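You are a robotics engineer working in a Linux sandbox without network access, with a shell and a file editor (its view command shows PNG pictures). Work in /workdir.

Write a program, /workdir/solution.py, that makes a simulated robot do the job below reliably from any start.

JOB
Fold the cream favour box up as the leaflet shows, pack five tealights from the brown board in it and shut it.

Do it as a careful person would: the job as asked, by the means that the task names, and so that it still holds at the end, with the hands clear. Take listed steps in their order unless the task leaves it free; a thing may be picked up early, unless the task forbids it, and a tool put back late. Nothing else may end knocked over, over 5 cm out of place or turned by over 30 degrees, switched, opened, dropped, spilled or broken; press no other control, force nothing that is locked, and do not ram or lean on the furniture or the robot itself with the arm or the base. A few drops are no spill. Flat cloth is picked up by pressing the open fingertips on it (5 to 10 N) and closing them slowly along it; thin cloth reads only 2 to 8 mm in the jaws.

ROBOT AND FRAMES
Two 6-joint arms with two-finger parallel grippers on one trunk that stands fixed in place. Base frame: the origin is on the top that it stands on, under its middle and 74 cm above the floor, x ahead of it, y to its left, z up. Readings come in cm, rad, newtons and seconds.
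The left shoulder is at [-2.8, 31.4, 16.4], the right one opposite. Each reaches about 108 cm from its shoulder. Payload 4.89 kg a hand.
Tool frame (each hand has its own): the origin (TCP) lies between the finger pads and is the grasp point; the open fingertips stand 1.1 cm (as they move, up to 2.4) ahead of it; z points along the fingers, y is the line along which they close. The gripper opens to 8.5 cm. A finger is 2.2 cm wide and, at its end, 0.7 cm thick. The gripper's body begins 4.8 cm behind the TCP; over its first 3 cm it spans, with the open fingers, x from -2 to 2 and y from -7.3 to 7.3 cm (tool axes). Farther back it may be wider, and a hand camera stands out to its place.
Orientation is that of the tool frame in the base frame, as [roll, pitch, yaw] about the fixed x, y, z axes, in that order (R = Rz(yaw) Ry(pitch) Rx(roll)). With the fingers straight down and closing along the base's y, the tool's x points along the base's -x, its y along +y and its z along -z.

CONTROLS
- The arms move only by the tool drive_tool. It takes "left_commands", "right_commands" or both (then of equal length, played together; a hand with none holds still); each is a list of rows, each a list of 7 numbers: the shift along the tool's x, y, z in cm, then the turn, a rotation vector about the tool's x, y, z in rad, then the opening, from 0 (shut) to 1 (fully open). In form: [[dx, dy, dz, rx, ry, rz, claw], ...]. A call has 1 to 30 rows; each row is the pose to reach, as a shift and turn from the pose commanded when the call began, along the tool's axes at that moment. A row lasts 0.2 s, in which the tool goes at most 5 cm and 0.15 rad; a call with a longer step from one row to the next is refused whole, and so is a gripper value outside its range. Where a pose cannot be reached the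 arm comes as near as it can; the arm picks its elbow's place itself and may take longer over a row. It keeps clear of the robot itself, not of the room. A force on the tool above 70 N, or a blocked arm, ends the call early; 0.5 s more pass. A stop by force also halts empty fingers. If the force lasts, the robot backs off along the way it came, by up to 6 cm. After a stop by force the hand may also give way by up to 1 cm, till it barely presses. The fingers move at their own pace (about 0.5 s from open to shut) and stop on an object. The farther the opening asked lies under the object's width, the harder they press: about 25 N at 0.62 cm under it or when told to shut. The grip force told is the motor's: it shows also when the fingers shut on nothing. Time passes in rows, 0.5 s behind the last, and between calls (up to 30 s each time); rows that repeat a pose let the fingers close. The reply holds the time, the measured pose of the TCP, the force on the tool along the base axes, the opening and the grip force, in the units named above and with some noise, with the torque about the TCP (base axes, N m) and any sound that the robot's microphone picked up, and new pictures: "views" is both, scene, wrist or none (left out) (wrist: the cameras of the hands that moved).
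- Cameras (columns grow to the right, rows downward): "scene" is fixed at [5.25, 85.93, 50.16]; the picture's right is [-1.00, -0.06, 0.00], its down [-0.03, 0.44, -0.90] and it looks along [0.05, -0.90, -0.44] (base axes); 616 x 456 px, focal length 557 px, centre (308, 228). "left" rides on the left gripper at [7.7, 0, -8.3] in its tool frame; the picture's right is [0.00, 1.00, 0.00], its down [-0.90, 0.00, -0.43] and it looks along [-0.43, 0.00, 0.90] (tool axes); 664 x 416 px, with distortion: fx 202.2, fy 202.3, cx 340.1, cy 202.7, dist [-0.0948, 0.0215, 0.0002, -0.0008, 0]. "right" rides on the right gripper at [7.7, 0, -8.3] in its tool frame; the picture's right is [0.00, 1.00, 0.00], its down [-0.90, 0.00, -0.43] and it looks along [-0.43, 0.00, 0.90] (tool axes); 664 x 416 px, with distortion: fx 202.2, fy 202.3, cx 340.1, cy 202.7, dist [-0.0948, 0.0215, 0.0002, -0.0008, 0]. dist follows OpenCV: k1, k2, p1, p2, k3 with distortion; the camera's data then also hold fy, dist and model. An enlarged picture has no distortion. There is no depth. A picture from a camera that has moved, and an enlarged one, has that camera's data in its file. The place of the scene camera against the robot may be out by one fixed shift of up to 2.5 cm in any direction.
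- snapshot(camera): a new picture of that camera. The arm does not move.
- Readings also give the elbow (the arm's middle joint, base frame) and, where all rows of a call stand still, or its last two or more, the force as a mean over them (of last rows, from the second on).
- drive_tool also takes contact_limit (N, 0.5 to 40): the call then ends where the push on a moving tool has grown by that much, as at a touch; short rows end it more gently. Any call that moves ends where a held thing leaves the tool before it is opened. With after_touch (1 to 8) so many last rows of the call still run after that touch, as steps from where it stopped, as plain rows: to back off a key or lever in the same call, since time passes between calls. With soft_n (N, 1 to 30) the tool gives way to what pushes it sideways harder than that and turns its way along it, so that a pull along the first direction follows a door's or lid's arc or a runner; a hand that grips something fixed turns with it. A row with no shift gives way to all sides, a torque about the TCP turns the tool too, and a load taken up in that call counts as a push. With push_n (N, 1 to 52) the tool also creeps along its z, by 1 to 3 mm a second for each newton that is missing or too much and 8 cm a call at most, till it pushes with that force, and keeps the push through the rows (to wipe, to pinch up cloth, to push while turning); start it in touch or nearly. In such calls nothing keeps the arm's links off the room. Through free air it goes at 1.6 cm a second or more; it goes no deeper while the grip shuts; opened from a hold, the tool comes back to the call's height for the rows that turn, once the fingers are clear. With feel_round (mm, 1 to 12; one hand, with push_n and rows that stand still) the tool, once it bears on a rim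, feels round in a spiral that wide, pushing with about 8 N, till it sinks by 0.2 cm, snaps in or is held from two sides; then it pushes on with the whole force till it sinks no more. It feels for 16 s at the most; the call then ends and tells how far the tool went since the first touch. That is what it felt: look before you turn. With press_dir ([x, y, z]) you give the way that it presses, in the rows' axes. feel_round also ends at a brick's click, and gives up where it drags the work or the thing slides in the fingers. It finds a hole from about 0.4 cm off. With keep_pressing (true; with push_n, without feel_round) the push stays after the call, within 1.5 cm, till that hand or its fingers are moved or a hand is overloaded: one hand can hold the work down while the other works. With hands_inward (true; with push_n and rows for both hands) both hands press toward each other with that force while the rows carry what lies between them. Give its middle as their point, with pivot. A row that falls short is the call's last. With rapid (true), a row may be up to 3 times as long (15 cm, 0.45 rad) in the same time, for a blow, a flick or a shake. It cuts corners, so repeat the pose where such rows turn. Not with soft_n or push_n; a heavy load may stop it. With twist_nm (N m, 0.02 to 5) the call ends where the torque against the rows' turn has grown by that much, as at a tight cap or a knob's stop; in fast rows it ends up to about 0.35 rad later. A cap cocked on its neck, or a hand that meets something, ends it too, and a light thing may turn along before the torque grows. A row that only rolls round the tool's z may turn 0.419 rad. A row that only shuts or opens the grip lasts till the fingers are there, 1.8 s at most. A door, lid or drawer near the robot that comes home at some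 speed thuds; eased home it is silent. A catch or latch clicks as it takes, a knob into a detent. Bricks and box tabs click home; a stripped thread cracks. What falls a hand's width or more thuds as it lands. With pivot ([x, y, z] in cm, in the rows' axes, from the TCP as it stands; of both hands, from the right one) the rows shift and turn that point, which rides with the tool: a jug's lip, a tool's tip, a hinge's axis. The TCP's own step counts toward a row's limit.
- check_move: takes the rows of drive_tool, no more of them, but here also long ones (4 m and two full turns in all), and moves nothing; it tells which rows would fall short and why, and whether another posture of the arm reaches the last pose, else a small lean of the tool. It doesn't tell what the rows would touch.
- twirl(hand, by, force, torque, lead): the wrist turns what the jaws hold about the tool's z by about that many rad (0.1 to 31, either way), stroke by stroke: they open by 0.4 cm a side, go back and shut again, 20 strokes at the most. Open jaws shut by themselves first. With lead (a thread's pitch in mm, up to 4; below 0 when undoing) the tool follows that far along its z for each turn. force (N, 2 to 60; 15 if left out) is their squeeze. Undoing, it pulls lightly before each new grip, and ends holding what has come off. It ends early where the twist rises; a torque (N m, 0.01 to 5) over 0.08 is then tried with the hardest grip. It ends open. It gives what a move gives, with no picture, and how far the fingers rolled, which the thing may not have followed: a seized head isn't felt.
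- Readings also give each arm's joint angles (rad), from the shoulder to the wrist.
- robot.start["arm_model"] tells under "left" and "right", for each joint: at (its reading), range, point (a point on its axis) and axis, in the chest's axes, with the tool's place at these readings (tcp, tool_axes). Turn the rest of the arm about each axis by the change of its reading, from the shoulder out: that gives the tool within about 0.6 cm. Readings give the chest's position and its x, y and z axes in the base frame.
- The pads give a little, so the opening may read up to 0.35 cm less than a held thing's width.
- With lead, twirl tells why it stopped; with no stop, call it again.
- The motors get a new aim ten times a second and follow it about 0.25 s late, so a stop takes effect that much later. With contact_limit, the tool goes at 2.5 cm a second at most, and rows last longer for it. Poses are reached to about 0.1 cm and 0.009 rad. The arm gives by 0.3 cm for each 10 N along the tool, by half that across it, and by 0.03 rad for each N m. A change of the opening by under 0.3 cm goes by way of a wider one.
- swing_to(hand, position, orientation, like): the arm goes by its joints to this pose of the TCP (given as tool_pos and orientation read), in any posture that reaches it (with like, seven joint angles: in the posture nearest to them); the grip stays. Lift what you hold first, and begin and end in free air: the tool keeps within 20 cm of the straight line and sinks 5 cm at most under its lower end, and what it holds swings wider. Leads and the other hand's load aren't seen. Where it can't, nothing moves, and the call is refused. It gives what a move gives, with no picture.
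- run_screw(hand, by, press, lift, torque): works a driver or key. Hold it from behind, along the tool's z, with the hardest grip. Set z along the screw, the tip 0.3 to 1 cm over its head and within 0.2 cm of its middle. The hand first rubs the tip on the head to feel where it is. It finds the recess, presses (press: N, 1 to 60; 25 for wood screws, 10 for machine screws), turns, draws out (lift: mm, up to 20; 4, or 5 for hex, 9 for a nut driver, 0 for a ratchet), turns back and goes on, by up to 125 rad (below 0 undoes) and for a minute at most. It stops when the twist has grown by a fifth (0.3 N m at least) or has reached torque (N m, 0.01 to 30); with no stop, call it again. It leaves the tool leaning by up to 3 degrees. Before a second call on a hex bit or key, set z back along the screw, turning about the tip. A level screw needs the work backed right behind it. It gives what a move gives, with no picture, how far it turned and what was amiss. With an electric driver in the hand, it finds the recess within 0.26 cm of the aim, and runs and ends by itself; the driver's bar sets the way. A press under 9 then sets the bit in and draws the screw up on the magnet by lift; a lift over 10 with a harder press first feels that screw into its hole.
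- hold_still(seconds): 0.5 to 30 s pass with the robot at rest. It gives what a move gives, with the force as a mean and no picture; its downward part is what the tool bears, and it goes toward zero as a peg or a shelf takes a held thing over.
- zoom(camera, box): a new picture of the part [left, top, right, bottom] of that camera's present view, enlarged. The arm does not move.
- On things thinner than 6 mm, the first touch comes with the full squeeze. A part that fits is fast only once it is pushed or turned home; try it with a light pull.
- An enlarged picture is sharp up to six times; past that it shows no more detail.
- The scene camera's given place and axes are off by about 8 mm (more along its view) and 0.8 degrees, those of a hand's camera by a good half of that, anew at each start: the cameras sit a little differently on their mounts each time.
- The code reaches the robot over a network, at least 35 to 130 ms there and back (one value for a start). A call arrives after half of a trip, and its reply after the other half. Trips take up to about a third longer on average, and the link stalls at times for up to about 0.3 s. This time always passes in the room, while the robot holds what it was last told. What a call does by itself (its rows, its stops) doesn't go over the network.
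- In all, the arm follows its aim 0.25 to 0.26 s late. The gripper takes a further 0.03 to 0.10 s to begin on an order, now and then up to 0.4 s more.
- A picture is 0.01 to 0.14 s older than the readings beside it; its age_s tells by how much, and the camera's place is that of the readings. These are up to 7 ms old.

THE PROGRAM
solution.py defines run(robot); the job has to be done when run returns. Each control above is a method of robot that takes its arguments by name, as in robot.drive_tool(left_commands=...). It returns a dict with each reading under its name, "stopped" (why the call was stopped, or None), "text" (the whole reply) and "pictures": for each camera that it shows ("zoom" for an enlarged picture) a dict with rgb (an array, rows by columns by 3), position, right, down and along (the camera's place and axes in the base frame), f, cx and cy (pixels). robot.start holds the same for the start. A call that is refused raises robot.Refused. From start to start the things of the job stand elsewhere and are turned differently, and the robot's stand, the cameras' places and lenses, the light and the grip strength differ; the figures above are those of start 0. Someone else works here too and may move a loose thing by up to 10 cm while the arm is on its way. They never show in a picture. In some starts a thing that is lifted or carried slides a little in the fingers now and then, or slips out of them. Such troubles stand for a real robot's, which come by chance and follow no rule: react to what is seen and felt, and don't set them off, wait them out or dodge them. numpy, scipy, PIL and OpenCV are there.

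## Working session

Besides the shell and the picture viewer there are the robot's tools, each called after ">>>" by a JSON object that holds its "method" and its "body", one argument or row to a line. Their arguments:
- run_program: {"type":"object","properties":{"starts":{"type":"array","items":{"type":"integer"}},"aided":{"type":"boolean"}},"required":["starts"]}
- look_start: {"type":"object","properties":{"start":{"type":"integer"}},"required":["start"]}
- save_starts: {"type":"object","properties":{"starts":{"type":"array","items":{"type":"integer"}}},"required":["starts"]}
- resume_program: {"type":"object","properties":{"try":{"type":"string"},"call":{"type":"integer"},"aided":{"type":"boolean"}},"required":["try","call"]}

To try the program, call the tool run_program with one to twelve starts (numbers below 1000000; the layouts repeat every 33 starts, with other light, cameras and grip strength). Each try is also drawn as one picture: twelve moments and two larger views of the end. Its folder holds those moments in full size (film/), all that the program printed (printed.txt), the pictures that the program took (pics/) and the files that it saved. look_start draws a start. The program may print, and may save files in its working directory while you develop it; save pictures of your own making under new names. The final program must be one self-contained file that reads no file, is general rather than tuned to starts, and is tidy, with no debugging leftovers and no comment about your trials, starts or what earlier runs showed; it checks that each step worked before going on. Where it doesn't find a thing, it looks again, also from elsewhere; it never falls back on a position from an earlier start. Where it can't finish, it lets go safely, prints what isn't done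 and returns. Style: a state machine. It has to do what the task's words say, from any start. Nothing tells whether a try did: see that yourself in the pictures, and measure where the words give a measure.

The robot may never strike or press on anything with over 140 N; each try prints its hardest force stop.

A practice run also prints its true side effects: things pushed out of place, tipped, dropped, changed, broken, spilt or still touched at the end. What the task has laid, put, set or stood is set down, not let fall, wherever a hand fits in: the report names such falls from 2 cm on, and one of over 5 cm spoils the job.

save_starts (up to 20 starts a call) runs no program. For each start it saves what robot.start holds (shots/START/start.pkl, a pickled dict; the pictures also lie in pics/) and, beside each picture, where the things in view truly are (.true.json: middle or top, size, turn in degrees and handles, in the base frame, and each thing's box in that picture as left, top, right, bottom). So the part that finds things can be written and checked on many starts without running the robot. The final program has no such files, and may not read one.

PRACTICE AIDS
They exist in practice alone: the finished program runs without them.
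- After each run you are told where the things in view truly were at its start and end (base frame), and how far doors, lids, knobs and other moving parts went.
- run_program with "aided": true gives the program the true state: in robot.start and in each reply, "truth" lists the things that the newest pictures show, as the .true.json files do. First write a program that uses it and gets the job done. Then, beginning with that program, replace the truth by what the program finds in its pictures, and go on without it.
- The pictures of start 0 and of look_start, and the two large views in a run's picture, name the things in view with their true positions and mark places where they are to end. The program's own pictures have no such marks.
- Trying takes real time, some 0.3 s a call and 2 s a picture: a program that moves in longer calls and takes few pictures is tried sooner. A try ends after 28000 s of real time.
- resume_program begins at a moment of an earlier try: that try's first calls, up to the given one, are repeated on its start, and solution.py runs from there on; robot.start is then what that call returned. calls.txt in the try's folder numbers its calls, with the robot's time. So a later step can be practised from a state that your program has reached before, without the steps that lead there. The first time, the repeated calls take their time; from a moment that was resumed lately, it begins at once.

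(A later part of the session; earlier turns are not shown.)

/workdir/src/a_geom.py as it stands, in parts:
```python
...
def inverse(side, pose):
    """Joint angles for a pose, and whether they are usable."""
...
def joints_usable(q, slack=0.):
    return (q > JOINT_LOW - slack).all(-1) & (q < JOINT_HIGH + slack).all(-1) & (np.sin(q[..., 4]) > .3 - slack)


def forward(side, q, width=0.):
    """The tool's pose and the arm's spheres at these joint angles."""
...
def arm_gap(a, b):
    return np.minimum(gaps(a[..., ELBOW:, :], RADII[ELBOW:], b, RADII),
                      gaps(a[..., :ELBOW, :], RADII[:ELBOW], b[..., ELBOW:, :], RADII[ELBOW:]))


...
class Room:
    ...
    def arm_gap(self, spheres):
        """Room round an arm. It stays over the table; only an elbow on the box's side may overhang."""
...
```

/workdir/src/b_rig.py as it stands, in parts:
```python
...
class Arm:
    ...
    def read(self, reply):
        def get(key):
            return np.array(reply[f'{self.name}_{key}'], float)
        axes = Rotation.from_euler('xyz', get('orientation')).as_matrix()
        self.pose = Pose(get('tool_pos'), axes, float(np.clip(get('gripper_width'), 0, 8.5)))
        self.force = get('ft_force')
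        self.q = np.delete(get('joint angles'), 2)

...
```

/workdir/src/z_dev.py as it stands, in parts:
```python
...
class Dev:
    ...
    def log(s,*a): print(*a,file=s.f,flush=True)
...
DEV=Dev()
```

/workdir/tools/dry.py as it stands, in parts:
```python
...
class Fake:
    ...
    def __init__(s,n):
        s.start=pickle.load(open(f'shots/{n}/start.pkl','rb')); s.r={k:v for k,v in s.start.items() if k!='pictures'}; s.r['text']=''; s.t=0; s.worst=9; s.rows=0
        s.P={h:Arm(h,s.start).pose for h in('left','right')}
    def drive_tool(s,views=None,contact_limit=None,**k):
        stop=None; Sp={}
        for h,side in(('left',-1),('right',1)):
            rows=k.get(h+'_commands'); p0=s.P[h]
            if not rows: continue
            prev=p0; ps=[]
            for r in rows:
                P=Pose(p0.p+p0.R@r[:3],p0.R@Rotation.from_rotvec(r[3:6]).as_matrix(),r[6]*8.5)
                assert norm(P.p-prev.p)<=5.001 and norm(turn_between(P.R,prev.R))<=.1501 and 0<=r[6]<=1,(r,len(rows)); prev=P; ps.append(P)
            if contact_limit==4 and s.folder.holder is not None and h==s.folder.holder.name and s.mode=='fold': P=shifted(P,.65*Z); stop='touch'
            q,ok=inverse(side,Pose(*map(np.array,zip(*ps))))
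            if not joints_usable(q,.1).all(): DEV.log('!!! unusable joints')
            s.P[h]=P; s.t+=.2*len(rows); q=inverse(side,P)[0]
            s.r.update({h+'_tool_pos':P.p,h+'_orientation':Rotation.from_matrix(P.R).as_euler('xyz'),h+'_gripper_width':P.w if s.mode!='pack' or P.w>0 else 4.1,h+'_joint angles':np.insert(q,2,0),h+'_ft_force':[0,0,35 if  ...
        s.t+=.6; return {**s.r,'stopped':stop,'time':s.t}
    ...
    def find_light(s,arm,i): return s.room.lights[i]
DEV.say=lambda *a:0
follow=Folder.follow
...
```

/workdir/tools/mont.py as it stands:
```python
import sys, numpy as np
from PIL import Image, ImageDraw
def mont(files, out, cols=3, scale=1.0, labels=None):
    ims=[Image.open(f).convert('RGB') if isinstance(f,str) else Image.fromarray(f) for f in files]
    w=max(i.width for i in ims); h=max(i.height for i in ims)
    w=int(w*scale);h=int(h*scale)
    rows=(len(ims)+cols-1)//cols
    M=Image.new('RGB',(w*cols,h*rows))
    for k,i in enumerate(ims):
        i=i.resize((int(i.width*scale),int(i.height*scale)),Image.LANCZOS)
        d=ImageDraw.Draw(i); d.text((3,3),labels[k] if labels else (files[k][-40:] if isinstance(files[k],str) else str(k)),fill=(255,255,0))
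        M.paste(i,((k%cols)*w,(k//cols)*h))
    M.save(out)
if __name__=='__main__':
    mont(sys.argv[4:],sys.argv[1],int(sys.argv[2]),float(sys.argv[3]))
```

>>> {"method": "run_program", "body": {
  "starts": [11,14,3,1],
  "aided": true
}}

```text
start 11: the program ran to its end; ended at 593 s after 266 calls; force stops 1, the hardest at 70 N; side effects: none; picture: runs/037_start11/film.png
truly, at the start (base frame, cm): cream favour box middle [13.4, 22.5, 0.2], turned 3.0 degrees; tealight middle [6.8, -24.2, 1.9], turned -127.0 degrees; cream favour box inside top [13.4, 22.6, 0.3], turned 3.0 degrees; tealight middle [9.9, -15.7, 1.9], turned -144.0 degrees; tealight middle [21.9, -29.6, 1.9], turned -76.0 degrees; tealight middle [24.9, -21.1, 1.9], turned -93.0 degrees; box leaflet middle [47.9, 2.0, 13.3], turned -90.0 degrees; cream favour box right front ear middle [25.2, 13.9, 0.2], turned to -0.0 degrees (shut 90.0, open 0.0); brown board middle [15.9, -22.6, 0.5], turned -110.0 degrees; cream favour box inner wall middle [14.3, 7.2, 0.2], turned to 0.0 degrees (shut 90.0, open 0.0); cream favour box wall top middle [14.1, 10.2, 0.2], turned to -0.0 degrees (shut 90.0, open 0.0); cream favour box right side middle [24.7, 23.1, 0.2], turned to -0.0 degrees (shut 90.0, open 0.0)
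truly, at the end (base frame, cm): cream favour box middle [22.9, 21.0, 0.2], turned 2.0 degrees; tealight middle [6.8, -24.2, 1.9], turned -127.0 degrees; cream favour box inside top [22.9, 21.2, 0.4], turned 2.0 degrees; tealight middle [9.9, -15.7, 1.9], turned -144.0 degrees; tealight middle [21.9, -29.6, 1.9], turned -76.0 degrees; tealight middle [24.9, -21.1, 1.9], turned -93.0 degrees; tealight middle [15.9, -22.6, 1.9], turned -110.0 degrees; cream favour box right side middle [32.4, 21.3, 2.7], turned to 71.0 degrees (shut 90.0, open 0.0); cream favour box right back ear middle [32.1, 30.6, 2.6], turned to -0.5 degrees (shut 90.0, open 0.0); cream favour box left front ear middle [16.7, 14.2, 3.5], turned to 84.1 degrees (shut 90.0, open 0.0); cream favour box left side middle [13.6, 20.8, 2.8], turned to 76.9 degrees (shut 90.0, open 0.0); cream favour box right front ear middle [32.7, 12.1, 2.8], turned to -0.4 degrees (shut 90.0, open 0.0); cream favour box back wall middle [22.6, 30.3, 0.2], turned to 0.4 degrees (shut 90.0, open 0.0); cream favour box left back ear middle [13.3, 30.0, 2.7], turned to -1.1 degrees (shut 90.0, open 0.0); cream favour box front wall middle [23.1, 11.7, 0.2], turned to -1.8 degrees (shut 90.0, open 0.0); cream favour box wall top middle [23.2, 8.7, 0.3], turned to 21.4 degrees (shut 90.0, open 0.0)
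truly, parts that move: cream favour box right front ear turns from 90 (shut) to 0 (open) degrees: -0 at the start, -11.7 to -0 on the way, -0.4 at the end; cream favour box inner wall turns from 90 (shut) to 0 (open) degrees: 0 at the start, 0 to 15 on the way, 0.6 at the end; cream favour box wall top turns from 90 (shut) to 0 (open) degrees: -0 at the start, -0 to 46.1 on the way, 21.4 at the end; cream favour box right side turns from 90 (shut) to 0 (open) degrees: -0 at the start, -0 to 140.3 on the way, 71 at the end; cream favour box back wall turns from 90 (shut) to 0 (open) degrees: -0 at the start, -0 to 0.9 on the way, 0.4 at the end; cream favour box right back ear turns from 90 (shut) to 0 (open) degrees: 0 at the start, -11.6 to 0 on the way, -0.5 at the end; cream favour box front wall turns from 90 (shut) to 0 (open) degrees: -0 at the start, -2.2 to 1.9 on the way, -1.8 at the end; cream favour box left side turns from 90 (shut) to 0 (open) degrees: -0 at the start, -0 to 140.3 on the way, 76.9 at the end

start 14: the program crashed; ended at 33 s after 12 calls; force stops 0; side effects: none; picture: runs/037_start14/film.png
truly, at the start (base frame, cm): cream favour box middle [17.9, -19.0, 0.2], turned -3.0 degrees; tealight middle [8.1, 26.5, 1.9], turned 113.0 degrees; cream favour box inside top [17.9, -18.9, 0.3], turned -3.0 degrees; tealight middle [23.8, 23.5, 1.9], turned 62.0 degrees; tealight middle [15.1, 20.6, 1.9], turned 79.0 degrees; tealight middle [6.4, 17.7, 1.9], turned 96.0 degrees; tealight middle [22.1, 14.7, 1.9], turned 45.0 degrees; cream favour box right lid wing middle [29.1, -1.2, 0.2], turned to 0.0 degrees (shut 90.0, open 0.0); cream favour box right back ear middle [29.7, -10.4, 0.2], turned to 0.0 degrees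 (shut 90.0, open 0.0); cream favour box right side middle [29.2, -19.7, 0.2], turned to -0.0 degrees (shut 90.0, open 0.0); cream favour box lid middle [18.9, -0.9, 0.2], turned to -0.0 degrees (shut 90.0, open 0.0); cream favour box lid flap middle [19.4, 7.4, 0.2], turned to 0.0 degrees (shut 90.0, open 0.0); cream favour box back wall middle [18.4, -9.7, 0.2], turned to -0.0 degrees (shut 90.0, open 0.0); large taped parcel middle [30.0, 83.0, 9.0], turned 178.0 degrees; cream favour box right front ear middle [28.6, -28.9, 0.2], turned to -0.0 degrees (shut 90.0, open 0.0)
truly, at the end (base frame, cm): cream favour box middle [17.9, -19.0, 0.2], turned -3.0 degrees; tealight middle [8.1, 26.5, 1.9], turned 113.0 degrees; cream favour box inside top [17.9, -18.9, 0.3], turned -3.0 degrees; tealight middle [23.8, 23.5, 1.9], turned 62.0 degrees; tealight middle [15.1, 20.6, 1.9], turned 79.0 degrees; tealight middle [6.4, 17.7, 1.9], turned 96.0 degrees; tealight middle [22.1, 14.7, 1.9], turned 45.0 degrees; cream favour box back wall middle [18.4, -9.7, 0.2], turned to -0.0 degrees (shut 90.0, open 0.0); cream favour box right side middle [29.2, -19.7, 0.2], turned to -0.0 degrees (shut 90.0, open 0.0); cream favour box front wall middle [17.3, -28.3, 0.2], turned to -0.0 degrees (shut 90.0, open 0.0); cream favour box right back ear middle [29.7, -10.4, 0.2], turned to 0.0 degrees (shut 90.0, open 0.0); cream favour box left side middle [6.6, -18.4, 0.2], turned to -0.0 degrees (shut 90.0, open 0.0); cream favour box wall top middle [17.2, -31.3, 0.2], turned to -0.0 degrees (shut 90.0, open 0.0); cream favour box right front ear middle [28.6, -28.9, 0.2], turned to -0.0 degrees (shut 90.0, open 0.0); cream favour box left back ear middle [7.1, -9.1, 0.2], turned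 to 0.0 degrees (shut 90.0, open 0.0); cream favour box left front ear middle [6.1, -27.6, 0.2], turned to -0.0 degrees (shut 90.0, open 0.0)
truly, parts that move: cream favour box right lid wing turns from 90 (shut) to 0 (open) degrees: 0 at the start, 0 to 0 on the way, 0 at the end; cream favour box right back ear turns from 90 (shut) to 0 (open) degrees: 0 at the start, 0 to 0 on the way, 0 at the end; cream favour box right side turns from 90 (shut) to 0 (open) degrees: -0 at the start, -0 to -0 on the way, -0 at the end; cream favour box lid turns from 90 (shut) to 0 (open) degrees: -0 at the start, -0 to -0 on the way, -0 at the end; cream favour box lid flap turns from 90 (shut) to 0 (open) degrees: 0 at the start, 0 to 0 on the way, 0 at the end; cream favour box back wall turns from 90 (shut) to 0 (open) degrees: -0 at the start, -0 to -0 on the way, -0 at the end; cream favour box right front ear turns from 90 (shut) to 0 (open) degrees: -0 at the start, -0 to -0 on the way, -0 at the end; cream favour box front wall turns from 90 (shut) to 0 (open) degrees: -0 at the start, -0 to -0 on the way, -0 at the end
ap_fold(name, state) for name in names])
    ~~~~~~~~~~~~~~~~^^^^^^^^^^^^^^^^^^^^^^^^^^^^^^^^^^^^^^^^^^^^^^^^^^^^^^^^^^
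  File "solution.py", line 812, in take_stance
    fold, stance, _ = self.fold, self.stance, self.worker = self.make_room(make_folds)
                                                            ~~~~~~~~~~~~~~^^^^^^^^^^^^
  File "solution.py", line 805, in make_room
    self.shift_box(place)
    ~~~~~~~~~~~~~~^^^^^^^
  File "solution.py", line 780, in shift_box
    rig.travel(arm, path[0])
    ~~~~~~~~~~^^^^^^^^^^^^^^
  File "solution.py", line 509, in travel
    self.play({arm: [Pose(p[i], R[i], goal.w) for i in rows[1:]] + [goal]}, 4.9, .149)
    ~~~~~~~~~^^^^^^^^^^^^^^^^^^^^^^^^^^^^^^^^^^^^^^^^^^^^^^^^^^^^^^^^^^^^^^^^^^^^^^^^^
  File "solution.py", line 418, in play
    raise Trouble(stopped)
<run_path>.Trouble: stopped in row 5 (left hand): the arm was blocked (arm near the other arm); the commanded pose is now the measured one

During handling of the above exception, another exception occurred:

Traceback (most recent call last):
  File "solution.py", line 1120, in run
    group(F.fold_flap,SIDES); group(F.fold_ear,EARS)
    ~~~~~^^^^^^^^^^^^^^^^^^^
  File "solution.py", line 1119, in group
    if left: attempt(f,left)
             ~~~~~~~^^^^^^^^
  File "solution.py", line 1110, in attempt
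    F.rig.play({arm:[shifted(arm.aim,max(0,14-arm.aim.p[2])*Z)] for arm in F.rig.arms}); F.eyes.view_box()
                                                                                         ~~~~~~~~~~~~~~~^^
  File "solution.py", line 1078, in view_box
    room=s.room; a=s.go_look(to_world(room.box,np.array([[0,3.,0]]))[0],room.box[2]+np.array([0,180,20,-20,160,200]),(24,29,34),fav)
                   ~~~~~~~~~^^^^^^^^^^^^^^^^^^^^^^^^^^^^^^^^^^^^^^^^^^^^^^^^^^^^^^^^^^^^^^^^^^^^^^^^^^^^^^^^^^^^^^^^^^^^^^^^^^^^^^^^
  File "solution.py", line 549, in go_look
    rig.park(idle, spheres)
    ~~~~~~~~^^^^^^^^^^^^^^^
  File "solution.py", line 516, in park
    self.travel(arm, Pose(poses.p[best], poses.R[best], 0.), False)
    ~~~~~~~~~~~^^^^^^^^^^^^^^^^^^^^^^^^^^^^^^^^^^^^^^^^^^^^^^^^^^^^
  File "solution.py", line 501, in travel
    raise Trouble(f'no free way for the {arm.name} arm')
<run_path>.Trouble: no free way for the right arm

start 3: the program ran to its end; ended at 628 s after 298 calls; force stops 0; side effects: fb board was pushed out of place; favour right side is still touched; picture: runs/037_start3/film.png
truly, at the start (base frame, cm): cream favour box middle [11.7, 27.3, 0.2], turned -168.0 degrees; tealight middle [17.8, -11.9, 1.9], turned -9.0 degrees; tealight middle [19.0, -30.3, 1.9], turned -43.0 degrees; tealight middle [10.9, -26.4, 1.9], turned -60.0 degrees; tealight middle [25.9, -15.8, 1.9], turned 8.0 degrees; tealight middle [18.4, -21.1, 1.9], turned -26.0 degrees; box leaflet middle [46.7, 14.0, 13.3], turned -90.0 degrees; cream favour box left lid wing middle [25.4, 11.4, 0.2], turned to 0.0 degrees (shut 90.0, open 0.0); cream favour box left back ear middle [24.6, 20.6, 0.2], turned to 0.0 degrees (shut 90.0, open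 0.0)
truly, at the end (base frame, cm): cream favour box middle [9.7, 11.7, 0.2], turned -141.0 degrees; tealight middle [10.9, -17.8, 1.9], turned 7.0 degrees; cream favour box inside top [9.8, 11.6, 0.3], turned -141.0 degrees; tealight middle [17.0, -35.1, 1.9], turned -27.0 degrees; tealight middle [8.1, -33.5, 1.9], turned -44.0 degrees; tealight middle [19.7, -19.3, 1.9], turned 24.0 degrees; tealight middle [14.0, -26.4, 1.9], turned -10.0 degrees; cream favour box inner wall middle [3.6, 19.1, 7.6], turned to 20.5 degrees (shut 90.0, open 0.0); cream favour box wall top middle [3.4, 19.4, 4.7], turned to 27.4 degrees (shut 90.0, open 0.0); cream favour box left back ear middle [18.8, 10.1, 3.0], turned to 75.4 degrees (shut 90.0, open 0.0); cream favour box left side middle [16.5, 17.3, 2.8], turned to 85.3 degrees (shut 90.0, open 0.0); cream favour box left front ear middle [10.1, 20.6, 3.0], turned to 85.4 degrees (shut 90.0, open 0.0); cream favour box right front ear middle [0.6, 12.6, 3.4], turned to 88.6 degrees (shut 90.0, open 0.0); cream favour box right side middle [2.5, 5.9, 2.7], turned to 76.2 degrees (shut 90.0, open 0.0); cream favour box front wall middle [4.4, 18.2, 2.3], turned to 52.4 degrees (shut 90.0, open 0.0); cream favour box right back ear middle [9.3, 0.4, 3.2], turned to 40.8 degrees (shut 90.0, open 0.0)
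truly, parts that move: cream favour box left lid wing turns from 90 (shut) to 0 (open) degrees: 0 at the start, 0 to 0.1 on the way, 0.1 at the end; cream favour box left back ear turns from 90 (shut) to 0 (open) degrees: 0 at the start, -19.9 to 150.5 on the way, 75.4 at the end; cream favour box back wall turns from 90 (shut) to 0 (open) degrees: -0 at the start, -0.1 to 6.5 on the way, 0 at the end; cream favour box left side turns from 90 (shut) to 0 (open) degrees: -0 at the start, -0 to 143.4 on the way, 85.3 at the end; cream favour box front wall turns from 90 (shut) to 0 (open) degrees: -0 at the start, -21.2 to 94.4 on the way, 52.4 at the end; cream favour box lid turns from 90 (shut) to 0 (open) degrees: -0 at the start, -0.2 to 0.5 on the way, -0 at the end; cream favour box right side turns from 90 (shut) to 0 (open) degrees: -0 at the start, -0 to 141.1 on the way, 76.2 at the end; cream favour box right back ear turns from 90 (shut) to 0 (open) degrees: 0 at the start, -13.4 to 53.5 on the way, 40.8 at the end

start 1: the program ran to its end; ended at 568 s after 261 calls; force stops 1, the hardest at 70 N; side effects: none; picture: runs/037_start1/film.png
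truly, at the start (base frame, cm): cream favour box middle [18.1, 16.4, 0.2], turned 149.0 degrees; tealight middle [8.1, -24.6, 1.9], turned -115.0 degrees; cream favour box inside top [18.0, 16.3, 0.3], turned 149.0 degrees; tealight middle [24.0, -26.8, 1.9], turned -64.0 degrees; tealight middle [16.7, -21.2, 1.9], turned -98.0 degrees; tealight middle [9.3, -15.7, 1.9], turned -132.0 degrees; tealight middle [25.2, -17.9, 1.9], turned -81.0 degrees; box leaflet middle [47.1, 3.3, 13.3], turned -95.0 degrees; cream favour box left side middle [27.8, 10.5, 0.2], turned to -0.0 degrees (shut 90.0, open 0.0); cream favour box left front ear middle [32.6, 18.4, 0.2], turned to -0.0 degrees (shut 90.0, open 0.0); cream favour box left back ear middle [22.9, 2.7, 0.2], turned to 0.0 degrees (shut 90.0, open 0.0); cream favour box left lid wing middle [17.2, -4.6, 0.2], turned to 0.0 degrees (shut 90.0, open 0.0); cream favour box front wall middle [23.0, 24.4, 0.2], turned to -0.0 degrees (shut 90.0, open 0.0); cream favour box wall top middle [24.5, 26.9, 0.2], turned to -0.0 degrees (shut 90.0, open 0.0)
truly, at the end (base frame, cm): cream favour box middle [23.1, 17.5, 0.2], turned 160.0 degrees; tealight middle [8.0, -25.7, 1.9], turned -112.0 degrees; cream favour box inside top [23.0, 17.3, 0.3], turned 160.0 degrees; tealight middle [23.9, -27.1, 1.9], turned -61.0 degrees; tealight middle [16.3, -21.9, 1.9], turned -95.0 degrees; tealight middle [8.8, -16.7, 1.9], turned -129.0 degrees; tealight middle [24.7, -18.1, 1.9], turned -78.0 degrees; cream favour box right side middle [14.5, 20.6, 2.8], turned to 80.5 degrees (shut 90.0, open 0.0); cream favour box right back ear middle [11.3, 12.0, 2.8], turned to -1.1 degrees (shut 90.0, open 0.0); cream favour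 box left front ear middle [31.4, 21.4, 3.5], turned to 85.5 degrees (shut 90.0, open 0.0); cream favour box left side middle [31.8, 14.2, 2.7], turned to 75.1 degrees (shut 90.0, open 0.0); cream favour box right front ear middle [17.8, 29.3, 2.8], turned to 1.1 degrees (shut 90.0, open 0.0); cream favour box back wall middle [19.8, 8.7, 0.2], turned to 0.0 degrees (shut 90.0, open 0.0); cream favour box left back ear middle [28.7, 5.5, 2.7], turned to -1.4 degrees (shut 90.0, open 0.0); cream favour box front wall middle [26.3, 26.2, 0.2], turned to 0.6 degrees (shut 90.0, open 0.0); cream favour box wall top middle [27.3, 29.0, 0.4], turned to 29.5 degrees (shut 90.0, open 0.0)
truly, parts that move: cream favour box left side turns from 90 (shut) to 0 (open) degrees: -0 at the start, -0 to 139.6 on the way, 75.1 at the end; cream favour box left front ear turns from 90 (shut) to 0 (open) degrees: -0 at the start, -10.3 to 146.2 on the way, 85.5 at the end; cream favour box left back ear turns from 90 (shut) to 0 (open) degrees: 0 at the start, -10.3 to 0 on the way, -1.4 at the end; cream favour box left lid wing turns from 90 (shut) to 0 (open) degrees: 0 at the start, 0 to 0.1 on the way, 0.1 at the end; cream favour box front wall turns from 90 (shut) to 0 (open) degrees: -0 at the start, -0.3 to 2.1 on the way, 0.6 at the end; cream favour box wall top turns from 90 (shut) to 0 (open) degrees: -0 at the start, -0 to 50.3 on the way, 29.5 at the end; cream favour box back wall turns from 90 (shut) to 0 (open) degrees: -0 at the start, -0.1 to 0.9 on the way, 0 at the end; cream favour box right side turns from 90 (shut) to 0 (open) degrees: -0 at the start, -0 to 135.9 on the way, 80.5 at the end
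```

```bash
cd /workdir; cat > tools/lg.sh <<'EOF'
#!/bin/bash
# lg.sh N pattern-to-drop
cd /workdir; for d in $(ls -d runs/* | tail -$1); do echo "#### $d"; grep -v "stop: .*by as much" $d/log.txt | grep -Ev "${2:-zzzz}" | sed -e 's/  */ /g' -e 's/left/L/g; s/right/R/g; s/front/F/g; s/back/B/g; s/ wall//g' | cut -c1-${3:-150}; done
EOF
chmod +x tools/lg.sh; tools/lg.sh 4 "plan |touch|preload|stroke|rest f|over f|shift"
```

```text
#### runs/037_start1
survey [ 18.1 16.4 149. ] [ 16.6 -21.3 82. ] [ 47.1 3.3 -95. ] 5
[9] t=9.4 view L [ 18.1 16.4 149. ] 
== fold_flap ['L side', 'R side']
[34] t=57.0 view R [ 18. 16.5 148. ] L side=82.7 L B ear=-0.9 L F ear=-0.8
== fold_flap ['R side']
[62] t=116.2 view L [ 18.3 16.6 149. ] R side=80.3 R B ear=-1.2 R F ear=-1.2
== fold_ear ['L F ear', 'R F ear', 'L B ear', 'R B ear']
 stop: stopped in row 17 (L hand): the force on the tool passed its limit at 70 N (the readings are from after the | 
TROUBLE stopped in row 17 (L hand): the force on the tool passed its limit at 70 N (the readings are from after the stop); the commanded pose is now t
[76] t=145.3 view L [ 18. 16.4 149. ] L F ear=3.3
== fold_ear ['L F ear', 'R F ear', 'L B ear', 'R B ear']
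[94] t=189.6 view R [ 17.8 16.5 150. ] 
== fold_ear ['L F ear', 'R F ear', 'L B ear', 'R B ear']
[113] t=241.4 view R [ 17.3 16.9 153. ] L side=82.7 L F ear=3.7
== fold_ear ['L F ear', 'R F ear', 'L B ear', 'R B ear']
 note: L hand out of reach, approached as far as the arm can: row 11 (row 11: joint 3 at its end (1 is at the shoulder); short by 2.9 cm and 0.07 rad)
 stop: a pose was out of reach | L hand out of reach, approached as far as the arm can: row 11 (row 11: joint 3 at its end (1 is at the shoulder); sho
TROUBLE a pose was out of reach
[118] t=254.4 view R [ 17.3 16.9 153. ] 
== fold_ear ['L F ear', 'R F ear', 'L B ear', 'R B ear']
[139] t=307.5 view R [ 16.1 16.2 153. ] L F ear=85.8
== fold_ear ['R F ear', 'L B ear', 'R B ear']
 note: L hand out of reach, approached as far as the arm can: row 11 (row 11: the arm can't take that pose from this posture; short by 2.9 cm and 0.05
 stop: a pose was out of reach | L hand out of reach, approached as far as the arm can: row 11 (row 11: the arm can't take that pose from this posture
TROUBLE a pose was out of reach
[143] t=327.8 view R [ 16.1 16.2 153. ] 
== fold_ear ['R F ear', 'L B ear', 'R B ear']
[154] t=365.4 view L [ 21.9 17.6 164. ] L side=75.2
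[172] t=408.6 view L [ 22. 17.3 165. ] 
== fold_ear ['R F ear', 'L B ear', 'R B ear']
[193] t=465.9 view L [ 23.1 17.5 160. ] R side=80.6 R F ear=1.0
== fold_F
 [211] bent f [ 1.9 0.5 -0.2] w 0.0 hf 34.9 top=50.3 
 [213] rise f [ 0.6 -0.3 -0.3] w 0.0 hf 34.1 inner=2.5 top=29.6 
 [215] up f [-0.4 0.1 0.8] w 0.0 hf 33.9 
 [219] rolled f [-0. -0.2 0.4] w 0.0 hf 34.0 
 [221] open f [ 0.1 -0.1 -0.1] w 6.06 hf 34.2 
 [223] catch f [-0.6 0.8 -0.3] w 4.32 hf 34.5 
 [225] tuck (-4.3, 2.2) None f [ 0.9 0. -0.9] w 2.61 hf 33.8 
 [227] tuck (-4.8, 2.2) None f [ 0.3 -0.4 0.2] w 2.16 hf 34.0 
 [229] tuck (-5.3, 2.45) None f [-0. -0.5 0.6] w 1.6 hf 34.3 
 [231] tuck (-5.85, 2.7) None f [-0.3 0.1 0.3] w 1.01 hf 35.2 
 [234] tuck (-5.85, 2.9) 0 f [ 0.1 0.8 -0.1] w 0.01 hf 35.4 
 [236] tuck (-4.3, 2.2) None f [0.7 0.1 0.7] w 2.61 hf 34.3 
 [238] tuck (-4.2, 1.2) None f [-0. -0.2 -0.2] w 2.61 hf 33.7 
 [240] tuck (-4.6, 1.0) None f [-0.3 0.5 -0.6] w 2.24 hf 34.7 
 [242] tuck (-5.2, 1.2) None f [ 0.5 -0.2 0.1] w 1.67 hf 34.0 
 [245] tuck (-5.85, 1.4) 0 f [-0.3 1.1 -0.2] w 0.0 hf 33.3 
 [247] tuck (-4.3, 2.2) None f [0.4 0.5 0.5] w 2.62 hf 34.3 
 note: L hand out of reach, approached as far as the arm can: row 24 (row 24: joint 3 at its end (1 is at the shoulder); short by 1.5 cm and 0.0 rad)
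 stop: a pose was out of reach | L hand out of reach, approached as far as the arm can: row 24 (row 24: joint 3 at its end (1 is at the shoulder); sho
TROUBLE a pose was out of reach
[256] t=534.5 view R [ 23.1 17.5 160. ] 
== fold_F
TROUBLE no free way for the L arm
[262] t=567.8 view R [ 23.1 17.5 160. ] 
#### runs/037_start11
survey [13.4 22.5 3. ] [ 15.9 -22.6 -110. ] [ 47.9 2. -90. ] 5
[10] t=14.2 view R [13.4 22.5 3. ] 
== fold_flap ['L side', 'R side']
[37] t=79.5 view R [13.4 22.4 3. ] R side=83.1 R B ear=-0.7 R F ear=-0.7
== fold_flap ['L side']
[47] t=113.3 view R [20.7 19.2 11. ] 
[74] t=171.6 view R [20.7 19.1 11. ] L side=83.1 L B ear=-0.6 L F ear=-0.6
== fold_ear ['L F ear', 'R F ear', 'L B ear', 'R B ear']
[94] t=221.2 view R [21.9 19.8 17. ] L side=83.1 L F ear=3.2
== fold_ear ['L F ear', 'R F ear', 'L B ear', 'R B ear']
 stop: stopped in row 14 (L hand): the force on the tool passed its limit at 70 N (the readings are from after the | 
TROUBLE stopped in row 14 (L hand): the force on the tool passed its limit at 70 N (the readings are from after the stop); the commanded pose is now t
[109] t=253.2 view R [24.5 22. 22. ] L F ear=6.1 R side=71.0
== fold_ear ['L F ear', 'R F ear', 'L B ear', 'R B ear']
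[120] t=291.8 view R [20. 16.5 5. ] 
[142] t=353.8 view R [20.9 17.1 7. ] L side=83.1 L F ear=2.1
== fold_ear ['L F ear', 'R F ear', 'L B ear', 'R B ear']
[163] t=404.3 view R [21.7 18.3 3. ] 
== fold_ear ['L F ear', 'R F ear', 'L B ear', 'R B ear']
[182] t=452.4 view R [22.5 21. 3. ] L F ear=71.2 F=-1.9
== fold_ear ['L F ear', 'R F ear', 'L B ear', 'R B ear']
[202] t=507.9 view R [22.6 20.9 3. ] L F ear=84.2
== fold_F
 [222] bent f [ 3.3 0.4 -0.5] w 0.0 hf 33.5 top=46.1 F=1.9 
 [224] rise f [-0.4 -1. -0.6] w 0.0 hf 34.1 F=-0.1 top=21.4 inner=0.6 
 [226] up f [ 0.4 -0.1 -0.3] w 0.0 hf 33.7 
 [230] rolled f [-0.6 -0.3 -0.4] w 0.0 hf 34.0 
 [232] open f [ 0.7 -0.3 0.1] w 6.02 hf 34.2 
 [234] catch f [ 0.2 -0.2 0.5] w 4.29 hf 34.5 
 [236] tuck (-4.3, 2.2) None f [-0.3 -0.5 1. ] w 2.57 hf 34.5 
 [238] tuck (-4.8, 2.2) None f [ 0.6 0.1 -0.1] w 2.05 hf 34.1 
 [240] tuck (-5.3, 2.45) None f [0.8 0.3 0.5] w 1.62 hf 34.2 
 [242] tuck (-5.85, 2.7) None f [-1.1 0.3 0. ] w 1.02 hf 34.2 
 [245] tuck (-5.85, 2.9) 0 f [ 0.1 0.2 -0.1] w 0.01 hf 34.5 
 [247] tuck (-4.3, 2.2) None f [ 0.5 -0.7 0. ] w 2.6 hf 34.7 
 [249] tuck (-4.2, 1.2) None f [-0. -0.2 0.7] w 2.6 hf 34.6 
 [251] tuck (-4.6, 1.0) None f [-0.1 0.2 -0.3] w 2.25 hf 34.0 
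 [253] tuck (-5.2, 1.2) None f [0.8 0.5 0.2] w 1.65 hf 34.2 
 [256] tuck (-5.85, 1.4) 0 f [-0.1 -0.4 -0.2] w 0.0 hf 33.6 
 [258] tuck (-4.3, 2.2) None f [-0.1 -0.3 0.3] w 2.6 hf 33.7 
[267] t=592.4 view R [22.9 21. 2. ] F=-1.8
#### runs/037_start14
survey [ 17.9 -19. -3. ] [15.1 20.6 79. ] [-18. -12. 90.] 5
[9] t=9.9 view R [ 17.9 -19. -3. ] 
== fold_flap ['L side', 'R side']
 stop: stopped in row 5 (L hand): the arm was blocked (arm near the other arm); the commanded pose is now the meas | 
TROUBLE stopped in row 5 (L hand): the arm was blocked (arm near the other arm); the commanded pose is now the measured one
#### runs/037_start3
survey [ 11.7 27.3 -168. ] [ 18.3 -21.1 -26. ] [ 46.7 14. -90. ] 5
[10] t=14.3 view R [ 11.7 27.3 -168. ] 
== fold_flap ['L side', 'R side']
[20] t=43.2 view R [ 13.4 23.7 -168. ] 
[46] t=99.1 view R [ 13.3 23.7 -168. ] L side=84.8 L B ear=-7.6 L F ear=-7.6
== fold_flap ['R side']
[55] t=127.0 view R [ 14.9 22. -156. ] 
 note: L hand out of reach, approached as far as the arm can: row 5 (row 5: the arm can't take that pose from this posture; short by 4.6 cm and 0.122 
 stop: a pose was out of reach | L hand out of reach, approached as far as the arm can: row 5 (row 5: the arm can't take that pose from this posture; 
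TROUBLE a pose was out of reach
[65] t=141.7 view R [ 15. 22. -156.] 
== fold_flap ['R side']
[92] t=198.3 view R [ 15.2 22.1 -155. ] R side=83.6 R B ear=-0.7 R F ear=-0.7
== fold_ear ['L F ear', 'R F ear', 'L B ear', 'R B ear']
[112] t=248.6 view R [ 15.9 18.6 -156. ] L side=85.1 L F ear=38.2 B=1.1 R side=53.3 F=-3.9 top=1.5 R B ear=1.2
== fold_ear ['L F ear', 'R F ear', 'L B ear', 'R B ear']
[122] t=282.2 view R [ 15.3 21.9 -156. ] 
[143] t=338.6 view R [ 15.2 21.9 -156. ] L F ear=85.6 L side=76.0 F=-3.4
== fold_ear ['R F ear', 'L B ear', 'R B ear']
 note: L hand out of reach, approached as far as the arm can: row 9 (row 9: the arm is stretched; short by 2.6 cm and 0.052 rad)
 stop: a pose was out of reach | L hand out of reach, approached as far as the arm can: row 9 (row 9: the arm is stretched; short by 2.6 cm and 0.052 
TROUBLE a pose was out of reach
[153] t=354.5 view R [ 15.2 21.7 -156. ] 
== fold_ear ['R F ear', 'L B ear', 'R B ear']
[172] t=395.4 view R [ 15.2 21.8 -156. ] R F ear=90.9 R side=56.7
== fold_ear ['L B ear', 'R B ear']
[192] t=441.1 view R [ 15.2 21.9 -156. ] L B ear=88.8 F=-3.3
== fold_ear ['R B ear']
 note: L hand out of reach, approached as far as the arm can: row 7 (row 7: the arm can't take that pose from this posture; short by 3.1 cm and 0.087 
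 stop: a pose was out of reach | L hand out of reach, approached as far as the arm can: row 7 (row 7: the arm can't take that pose from this posture; 
TROUBLE a pose was out of reach
[196] t=448.3 view R [ 15.2 21.9 -156. ] 
== fold_ear ['R B ear']
[215] t=494.1 view R [ 15.3 21.9 -156. ] R B ear=40.2 R side=65.9 F=-3.3
== fold_F
[224] t=531.4 view R [ 8.5 16.1 -121. ] L side=77.0
 [242] bent f [2.6 0.5 2.2] w 0.01 hf 31.2 top=50.2 F=4.9 
 [244] rise f [1.5 1.5 2.6] w 0.01 hf 32.1 inner=10.1 F=62.6 
 [246] up f [1.1 0.5 2.4] w 0.01 hf 31.2 F=88.5 R F ear=107.1 L F ear=98.3 
 [250] rolled f [1.2 1.1 3.7] w 0.01 hf 32.2 inner=12.3 top=59.9 L F ear=112.1 
 [252] open f [-1.5 1.7 9.3] w 6.16 hf 33.4 F=94.4 L F ear=120.2 R F ear=125.5 L side=79.0 
 [254] catch f [-4.7 -2.3 15.9] w 4.76 hf 31.7 inner=28.2 F=90.9 R F ear=129.6 L side=83.3 
 [256] tuck (-4.3, 2.2) None f [ 1.3 -4.9 28.3] w 3.66 hf 32.0 top=57.9 F=92.9 R F ear=122.0 
 [258] tuck (-4.2, 1.2) None f [ 8.9 -8.3 51.1] w 3.83 hf 31.5 top=49.4 inner=41.0 
 [260] tuck (-4.6, 1.0) None f [ 4. -9.9 50.9] w 3.91 hf 32.3 top=47.3 inner=44.5 
 [262] tuck (-5.2, 1.2) None f [-10.3 -10.2 40.8] w 3.97 hf 31.0 
 [265] tuck (-5.85, 1.4) 0 f [-8.9 -4.3 30.4] w 3.76 hf 31.6 top=53.1 inner=47.3 F=88.2 L F ear=114.7 R F ear=117.4 L side=86.4 
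 [267] lift f [-7. -2.2 20. ] w 3.72 hf 32.3 F=86.6 L F ear=112.6 R F ear=115.4 
 [269] out f [-0.7 0.4 16.2] w 3.61 hf 31.6 top=59.3 inner=51.8 F=79.3 L F ear=100.1 R F ear=105.2 L side=88.4 
 [271] tuck (-4.3, 2.2) None f [ 9.4 1.9 10.8] w 3.51 hf 32.6 inner=42.2 F=90.7 L F ear=95.5 R F ear=110.2 L side=86.5 
 [273] tuck (-4.8, 2.2) None f [3. 4.9 6.2] w 3.51 hf 31.7 L F ear=92.8 
 stop: stopped in row 2 (L hand): the held thing L the tool; the commanded pose is now the measured one | 
 stop: stopped in row 1 (L hand): the held thing L the tool; the commanded pose is now the measured one | 
 stop: stopped in row 1 (L hand): the held thing L the tool; the commanded pose is now the measured one | 
 [278] tuck (-5.3, 2.45) None f [-1.5 -0.3 6.2] w 3.54 hf 1.0 top=56.8 inner=45.3 F=88.3 L F ear=89.6 R F ear=105.2 
 [280] tuck (-5.85, 2.7) None f [0.2 1.2 1.3] w 3.54 hf 1.6 F=85.3 R F ear=101.0 
 [283] tuck (-5.85, 2.9) 0 f [-0.1 -0.4 1.6] w 3.54 hf 1.7 
 [285] lift f [ 0.2 -2.3 1.6] w 3.54 hf 1.6 inner=42.3 R F ear=99.2 
 [287] out f [ 0.2 -0.8 2.7] w 3.54 hf 1.1 inner=44.4 F=82.4 R F ear=94.8 
 [289] tuck (-4.3, 2.2) None f [ 8.3 -0.6 17.9] w 3.54 hf 1.2 top=54.2 F=91.1 inner=47.1 L F ear=103.8 R F ear=105.3 
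 stop: stopped in row 3 (L hand): the held thing L the tool; the commanded pose is now the measured one | 
 stop: stopped in row 11 (L hand): the held thing L the tool; the commanded pose is now the measured one | 
[299] t=628.0 view L [ 9.7 11.7 -141. ] inner=20.5 top=27.4 L F ear=85.4 R F ear=88.6 R side=76.2 F=52.4
```

```bash
cd /workdir; grep -n "def play" -A32 lib1.py | cut -c1-220; python3 - <<'EOF'
import pickle,numpy as np
s=pickle.load(open('shots/11/start.pkl','rb'))
for j in s['arm_model']['right']['joints'] if 'joints' in s['arm_model']['right'] else s['arm_model']['right']: print(j)
EOF
cat runs/037_start14/log.txt; cat runs/037_start14/calls.txt | tail -4; python3 tools/mont.py tmp/m1.png 2 1 $(ls runs/037_start14/film/*.png | tail -2)
```

```text
94:    def play(s,paths,v=4.0,w=0.14,views='none',hold=0,**opt):
95-        paths=dict(paths)
96-        n=len(next(iter(paths.values())))
97-        for h in (s.L,s.Rt):
98-            if h.holding and h not in paths: paths[h]=[h.cmd]*n
99-        hs=list(paths); rows={h:[] for h in hs}; cur={h:h.cmd for h in hs}
100-        for i in range(n):
101-            k=1; rv={}
102-            for h in hs:
103-                a,b=cur[h],paths[h][i]; rv[h]=Rot.from_matrix(a.R.T@b.R).as_rotvec()
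104-                k=max(k,int(np.ceil(np.linalg.norm(b.p-a.p)/v-1e-6)),int(np.ceil(np.linalg.norm(rv[h])/w-1e-6)))
105-            for h in hs:
106-                a,b=cur[h],paths[h][i]
107-                rows[h]+=[Pose(a.p+(b.p-a.p)*j/k,a.R@Rot.from_rotvec(rv[h]*j/k).as_matrix(),b.w) for j in range(1,k+1)]
108-                cur[h]=b
109-        for h in hs: rows[h]+=[rows[h][-1]]*hold
110-        N=len(rows[hs[0]]); i=0
111-        while i<N:
112-            j=min(N,i+30)
113-            for h in hs:
114-                for m in range(i,j):
115-                    if np.linalg.norm(Rot.from_matrix(h.cmd.R.T@rows[h][m].R).as_rotvec())>2.6: j=m; break
116-            k={h.name+'_commands':[[*map(float,h.cmd.R.T@(p-h.cmd.p)),*map(float,Rot.from_matrix(h.cmd.R.T@R).as_rotvec()),float(np.clip(c/8.5,0,1))] for p,R,c in rows[h][i:j]] for h in hs}
117-            r=s.call('drive_tool',views=views if j==N else 'none',**k,**opt)
118-            if extra(r): log('   note:',extra(r))
119-            if r['stopped'] and 'left the tool' in r['stopped']:
120-                m=int(re.search(r'row (\d+)',r['stopped'])[1]); log('  lost at row',i+m,'of',N); s.lost=True
121-                k=min(i+m-1,N-1)
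122-                for h in hs:
123-                    if not h.holding: h.cmd=Pose(h.p,h.R,h.cmd.w)
124-                return s.play({h:rows[h][k:] for h in hs},v=4.9,w=.149,views=views,**opt)
125-            for h in hs:
126-                h.cmd=rows[h][j-1]
at
range
point
axis
slides
tcp
tool_axes
survey [ 17.9 -19.   -3. ] [15.1 20.6 79. ] [-18. -12.  90.] 5
[9] t=9.9 view right [ 17.9 -19.   -3. ] 
== fold_flap ['left side', 'right side']
 plan left side 0.6 -1 [  2.35  -9.63  -5.4    1.44   4.87   0.66   0.43   0.45 -82.75]
 plan right side 0.6 -1 [ -1.16  -2.19  25.     1.12  -4.6    2.14  -0.39   0.2  -91.82]
 plan moved right side 2.3 [ 13.23 -19.58  -3.  ]
 shift left 2.9 [ 17.9 -19.   -3. ] -> [ 13.23 -19.58  -3.  ]
   stop: stopped in row 5 (left hand): the arm was blocked (arm near the other arm); the commanded pose is now the meas | 
TROUBLE stopped in row 5 (left hand): the arm was blocked (arm near the other arm); the commanded pose is now the measured one
9 25.4 s drive_tool
10 31.1 s drive_tool
11 32.6 s drive_tool
12 33.4 s drive_tool
```

View /workdir/tmp/m1.png

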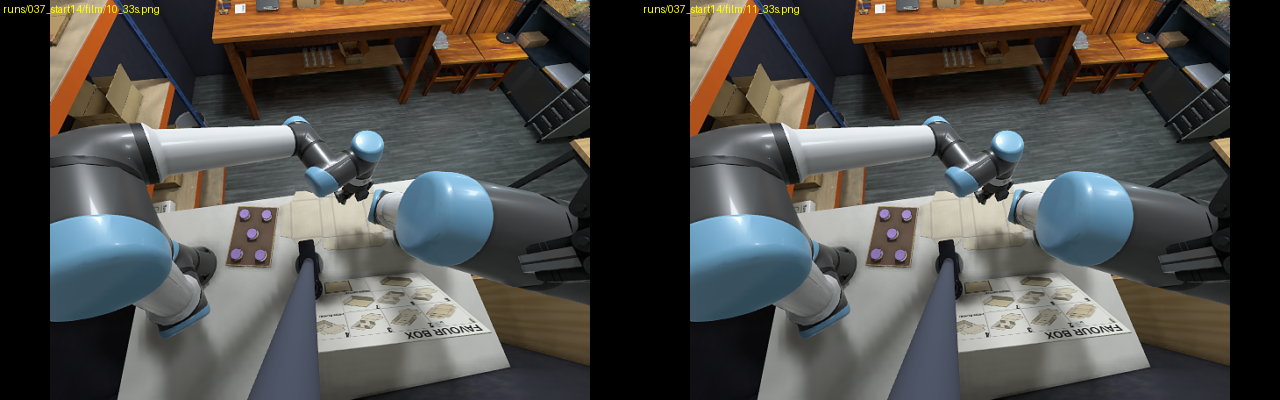

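```bash
cd /workdir; python3 - <<'EOF'
import pickle,numpy as np
s=pickle.load(open('shots/11/start.pkl','rb'))
print(s['arm_model']['left']['range'])
def sub(p,a,b,n=1):
    s=open(p).read(); assert a in s,(p,a); open(p,'w').write(s.replace(a,b) if n==0 else s.replace(a,b,n))
sub('tools/dry.py',"            if not joints_usable(q,.1).all(): DEV.log('!!! unusable joints')\n","""            q0=inverse(side,p0)[0]; jump=abs(np.diff(np.r_[[q0],q],axis=0)).max(); other='left' if side==1 else 'right'
            S=forward(side,q,np.array([x.w for x in ps]))[1]; g=arm_gap(S,forward(-side,inverse(-side,s.P[other])[0],0.)[1]).min(); rg=s.folder.room.arm_gap(S).min()
            if not ok.all() or jump>.5 or g<.3 or (rg<0 and s.t>8): s.bad+=1; DEV.log('!!!',h,'ok',ok.all(),'jump',round(jump,2),'gap',round(g,1),'room',round(rg,1),'qmin',q.min(0),'qmax',q.max(0))
""")
sub('tools/dry.py',"s.rows=0","s.bad=0")
sub('tools/dry.py',"'sim',","'bad',fk.bad,'sim',")
sub('tools/dry.py',"DEV.say=lambda *a:0","DEV.say=DEV.tuck=lambda *a:0")
EOF
export OMP_NUM_THREADS=1; rm -f tmp/dry*.txt; (timeout 500 python3 tools/dry.py 3 &  timeout 500 python3 tools/dry.py 14; wait) 2>&1 | tail; grep -h '!!!' tmp/dry*.txt | cut -c1-200 | head -30
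```

```text
[[-2.96706, 2.96706], [-1.65806, 1.95477], [0.0, 0.0], [0.03491, 2.86234], [-1.15192, 4.76475], [-2.96706, 2.96706], [-3.05433, 3.05433]]
14 1100001101000000 bad 18 sim 918 cpu 122
log /workdir/tmp/dry5280.txt
3 1100011101000010 bad 13 sim 936 cpu 141
log /workdir/tmp/dry5281.txt
!!! right ok False jump 6.0 gap 21.8 room 3.3 qmin [-4.48 -0.58  0.7   0.58  1.55  0.32] qmax [ 1.7  -0.12  2.14  1.64  1.67  0.86]
!!! left ok True jump 0.08 gap 22.1 room -1.8 qmin [-0.6  -0.34  1.63  1.29  1.57 -1.61] qmax [ 0.96  0.33  1.69  2.02  1.57 -0.72]
!!! right ok False jump 6.27 gap 3.6 room 4.2 qmin [-4.55 -0.5   0.6   0.59  1.53 -2.57] qmax [ 1.77 -0.16  2.33  1.94  2.    0.88]
!!! right ok False jump 6.27 gap 5.4 room 3.7 qmin [-4.42 -0.51  0.71  0.5   1.53 -2.97] qmax [ 1.85 -0.16  2.51  2.06  1.88 -1.52]
!!! right ok False jump 0.12 gap 7.6 room 4.5 qmin [ 1.23 -0.34  0.22  0.56  1.52 -1.6 ] qmax [ 1.64 -0.11  1.84  1.37  1.61  0.54]
!!! right ok False jump 6.24 gap 1.9 room 3.0 qmin [-4.28 -0.45  0.48  0.51  1.58 -2.01] qmax [ 1.96 -0.17  2.48  1.99  2.25 -0.38]
!!! right ok False jump 6.17 gap 5.8 room 3.6 qmin [-3.76 -0.57  0.73  0.09  1.15  0.95] qmax [ 2.47 -0.18  2.52  2.15  1.54  1.27]
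!!! right ok False jump 6.29 gap 11.3 room 3.0 qmin [-4.65 -0.37  0.19  0.66  1.39 -1.63] qmax [ 1.69 -0.04  1.16  1.22  2.59 -0.64]
!!! right ok False jump 6.26 gap 11.6 room 6.0 qmin [-4.49 -0.2   0.   -0.51  1.69 -1.44] qmax [ 1.86 -0.07  0.63  0.65  2.62  0.55]
!!! right ok False jump 0.08 gap 2.6 room 5.5 qmin [ 0.4  -0.04  0.95  1.23  1.56  2.54] qmax [1.24 0.49 1.4  1.71 1.69 3.01]
!!! right ok False jump 0.12 gap 10.0 room 4.8 qmin [-0.42 -0.72  0.93  1.12  1.66  1.93] qmax [ 0.79 -0.47  2.43  2.19  1.99  2.85]
!!! right ok False jump 6.11 gap 14.3 room 4.6 qmin [-4.12 -0.49  0.   -0.09  1.54 -3.01] qmax [1.86 0.08 0.85 1.07 2.36 3.1 ]
!!! right ok False jump 0.12 gap 9.2 room 5.9 qmin [ 1.04 -0.49  0.72  0.62  1.6   1.47] qmax [1.58 0.22 1.49 1.75 1.86 1.72]
!!! right ok True jump 0.04 gap -1.4 room 3.0 qmin [ 1.31 -0.08  1.21  1.12  1.59  1.52] qmax [1.45 0.57 1.32 1.82 1.85 1.82]
!!! right ok True jump 0.07 gap -2.2 room 3.4 qmin [1.45 0.6  1.37 1.89 1.85 1.82] qmax [1.45 0.66 1.43 2.02 1.85 1.82]
!!! right ok True jump 0.05 gap -2.3 room 2.5 qmin [1.45 0.69 1.45 2.07 1.85 1.82] qmax [1.45 0.69 1.45 2.07 1.85 1.82]
!!! right ok True jump 0.0 gap -0.8 room 2.5 qmin [1.45 0.69 1.45 2.07 1.85 1.82] qmax [1.45 0.69 1.45 2.07 1.85 1.82]
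!!! right ok True jump 0.04 gap -0.8 room 2.9 qmin [1.45 0.62 1.4  1.95 1.85 1.82] qmax [1.45 0.68 1.44 2.05 1.85 1.82]
!!! left ok False jump 6.28 gap 8.5 room 3.4 qmin [-4.6  -0.51  0.52  0.37  1.61  1.38] qmax [ 1.73 -0.19  2.41  1.87  2.1   2.39]
!!! left ok False jump 0.62 gap 8.3 room 4.1 qmin [ 0.81 -0.71  0.    0.27  1.57 -1.59] qmax [ 1.71 -0.03  2.22  1.54  2.3  -0.42]
!!! left ok False jump 6.26 gap 15.2 room 5.4 qmin [-4.23 -0.41  0.    0.01  1.57 -1.6 ] qmax [2.11 0.05 1.24 1.16 2.27 0.02]
!!! left ok False jump 6.26 gap 4.7 room 3.2 qmin [-4.31 -0.47  0.58  0.46  1.63  1.  ] qmax [ 1.99 -0.2   2.44  1.88  2.01  1.49]
!!! left ok False jump 6.27 gap 5.4 room 4.8 qmin [-4.45 -0.55  0.   -0.96  1.59  0.31] qmax [1.82 0.13 1.58 1.63 2.73 2.89]
!!! left ok False jump 6.04 gap 4.1 room 2.7 qmin [-4.31 -0.66  0.9   0.74  1.67 -0.14] qmax [ 1.73 -0.25  2.6   2.42  2.25  1.36]
!!! left ok False jump 0.19 gap 6.5 room 3.4 qmin [ 0.55 -0.77  0.81  0.53  1.09 -2.73] qmax [ 1.59 -0.1   2.3   1.85  1.53  0.48]
!!! left ok False jump 5.87 gap 10.5 room 4.6 qmin [-4.31 -0.5   0.   -0.47  1.57 -1.71] qmax [1.97 0.12 0.92 1.11 2.39 0.69]
!!! left ok False jump 0.32 gap 4.3 room 3.2 qmin [ 1.07 -0.39  0.7   0.64  1.34 -1.42] qmax [ 1.94 -0.14  0.75  2.07  2.31  0.21]
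!!! left ok False jump 6.11 gap 5.5 room 8.7 qmin [-3.94 -0.34  0.    2.08  0.97 -0.5 ] qmax [2.28 0.41 1.08 2.86 2.76 0.5 ]
!!! left ok False jump 6.06 gap 6.6 room 8.1 qmin [-4.23 -0.42  0.43  0.13  1.58 -0.17] qmax [ 2.22 -0.04  0.87  1.13  1.92  1.66]
!!! left ok True jump 0.07 gap 0.1 room 5.6 qmin [1.3  0.53 1.47 2.   1.57 1.53] qmax [1.3  0.6  1.53 2.13 1.57 1.53]
```

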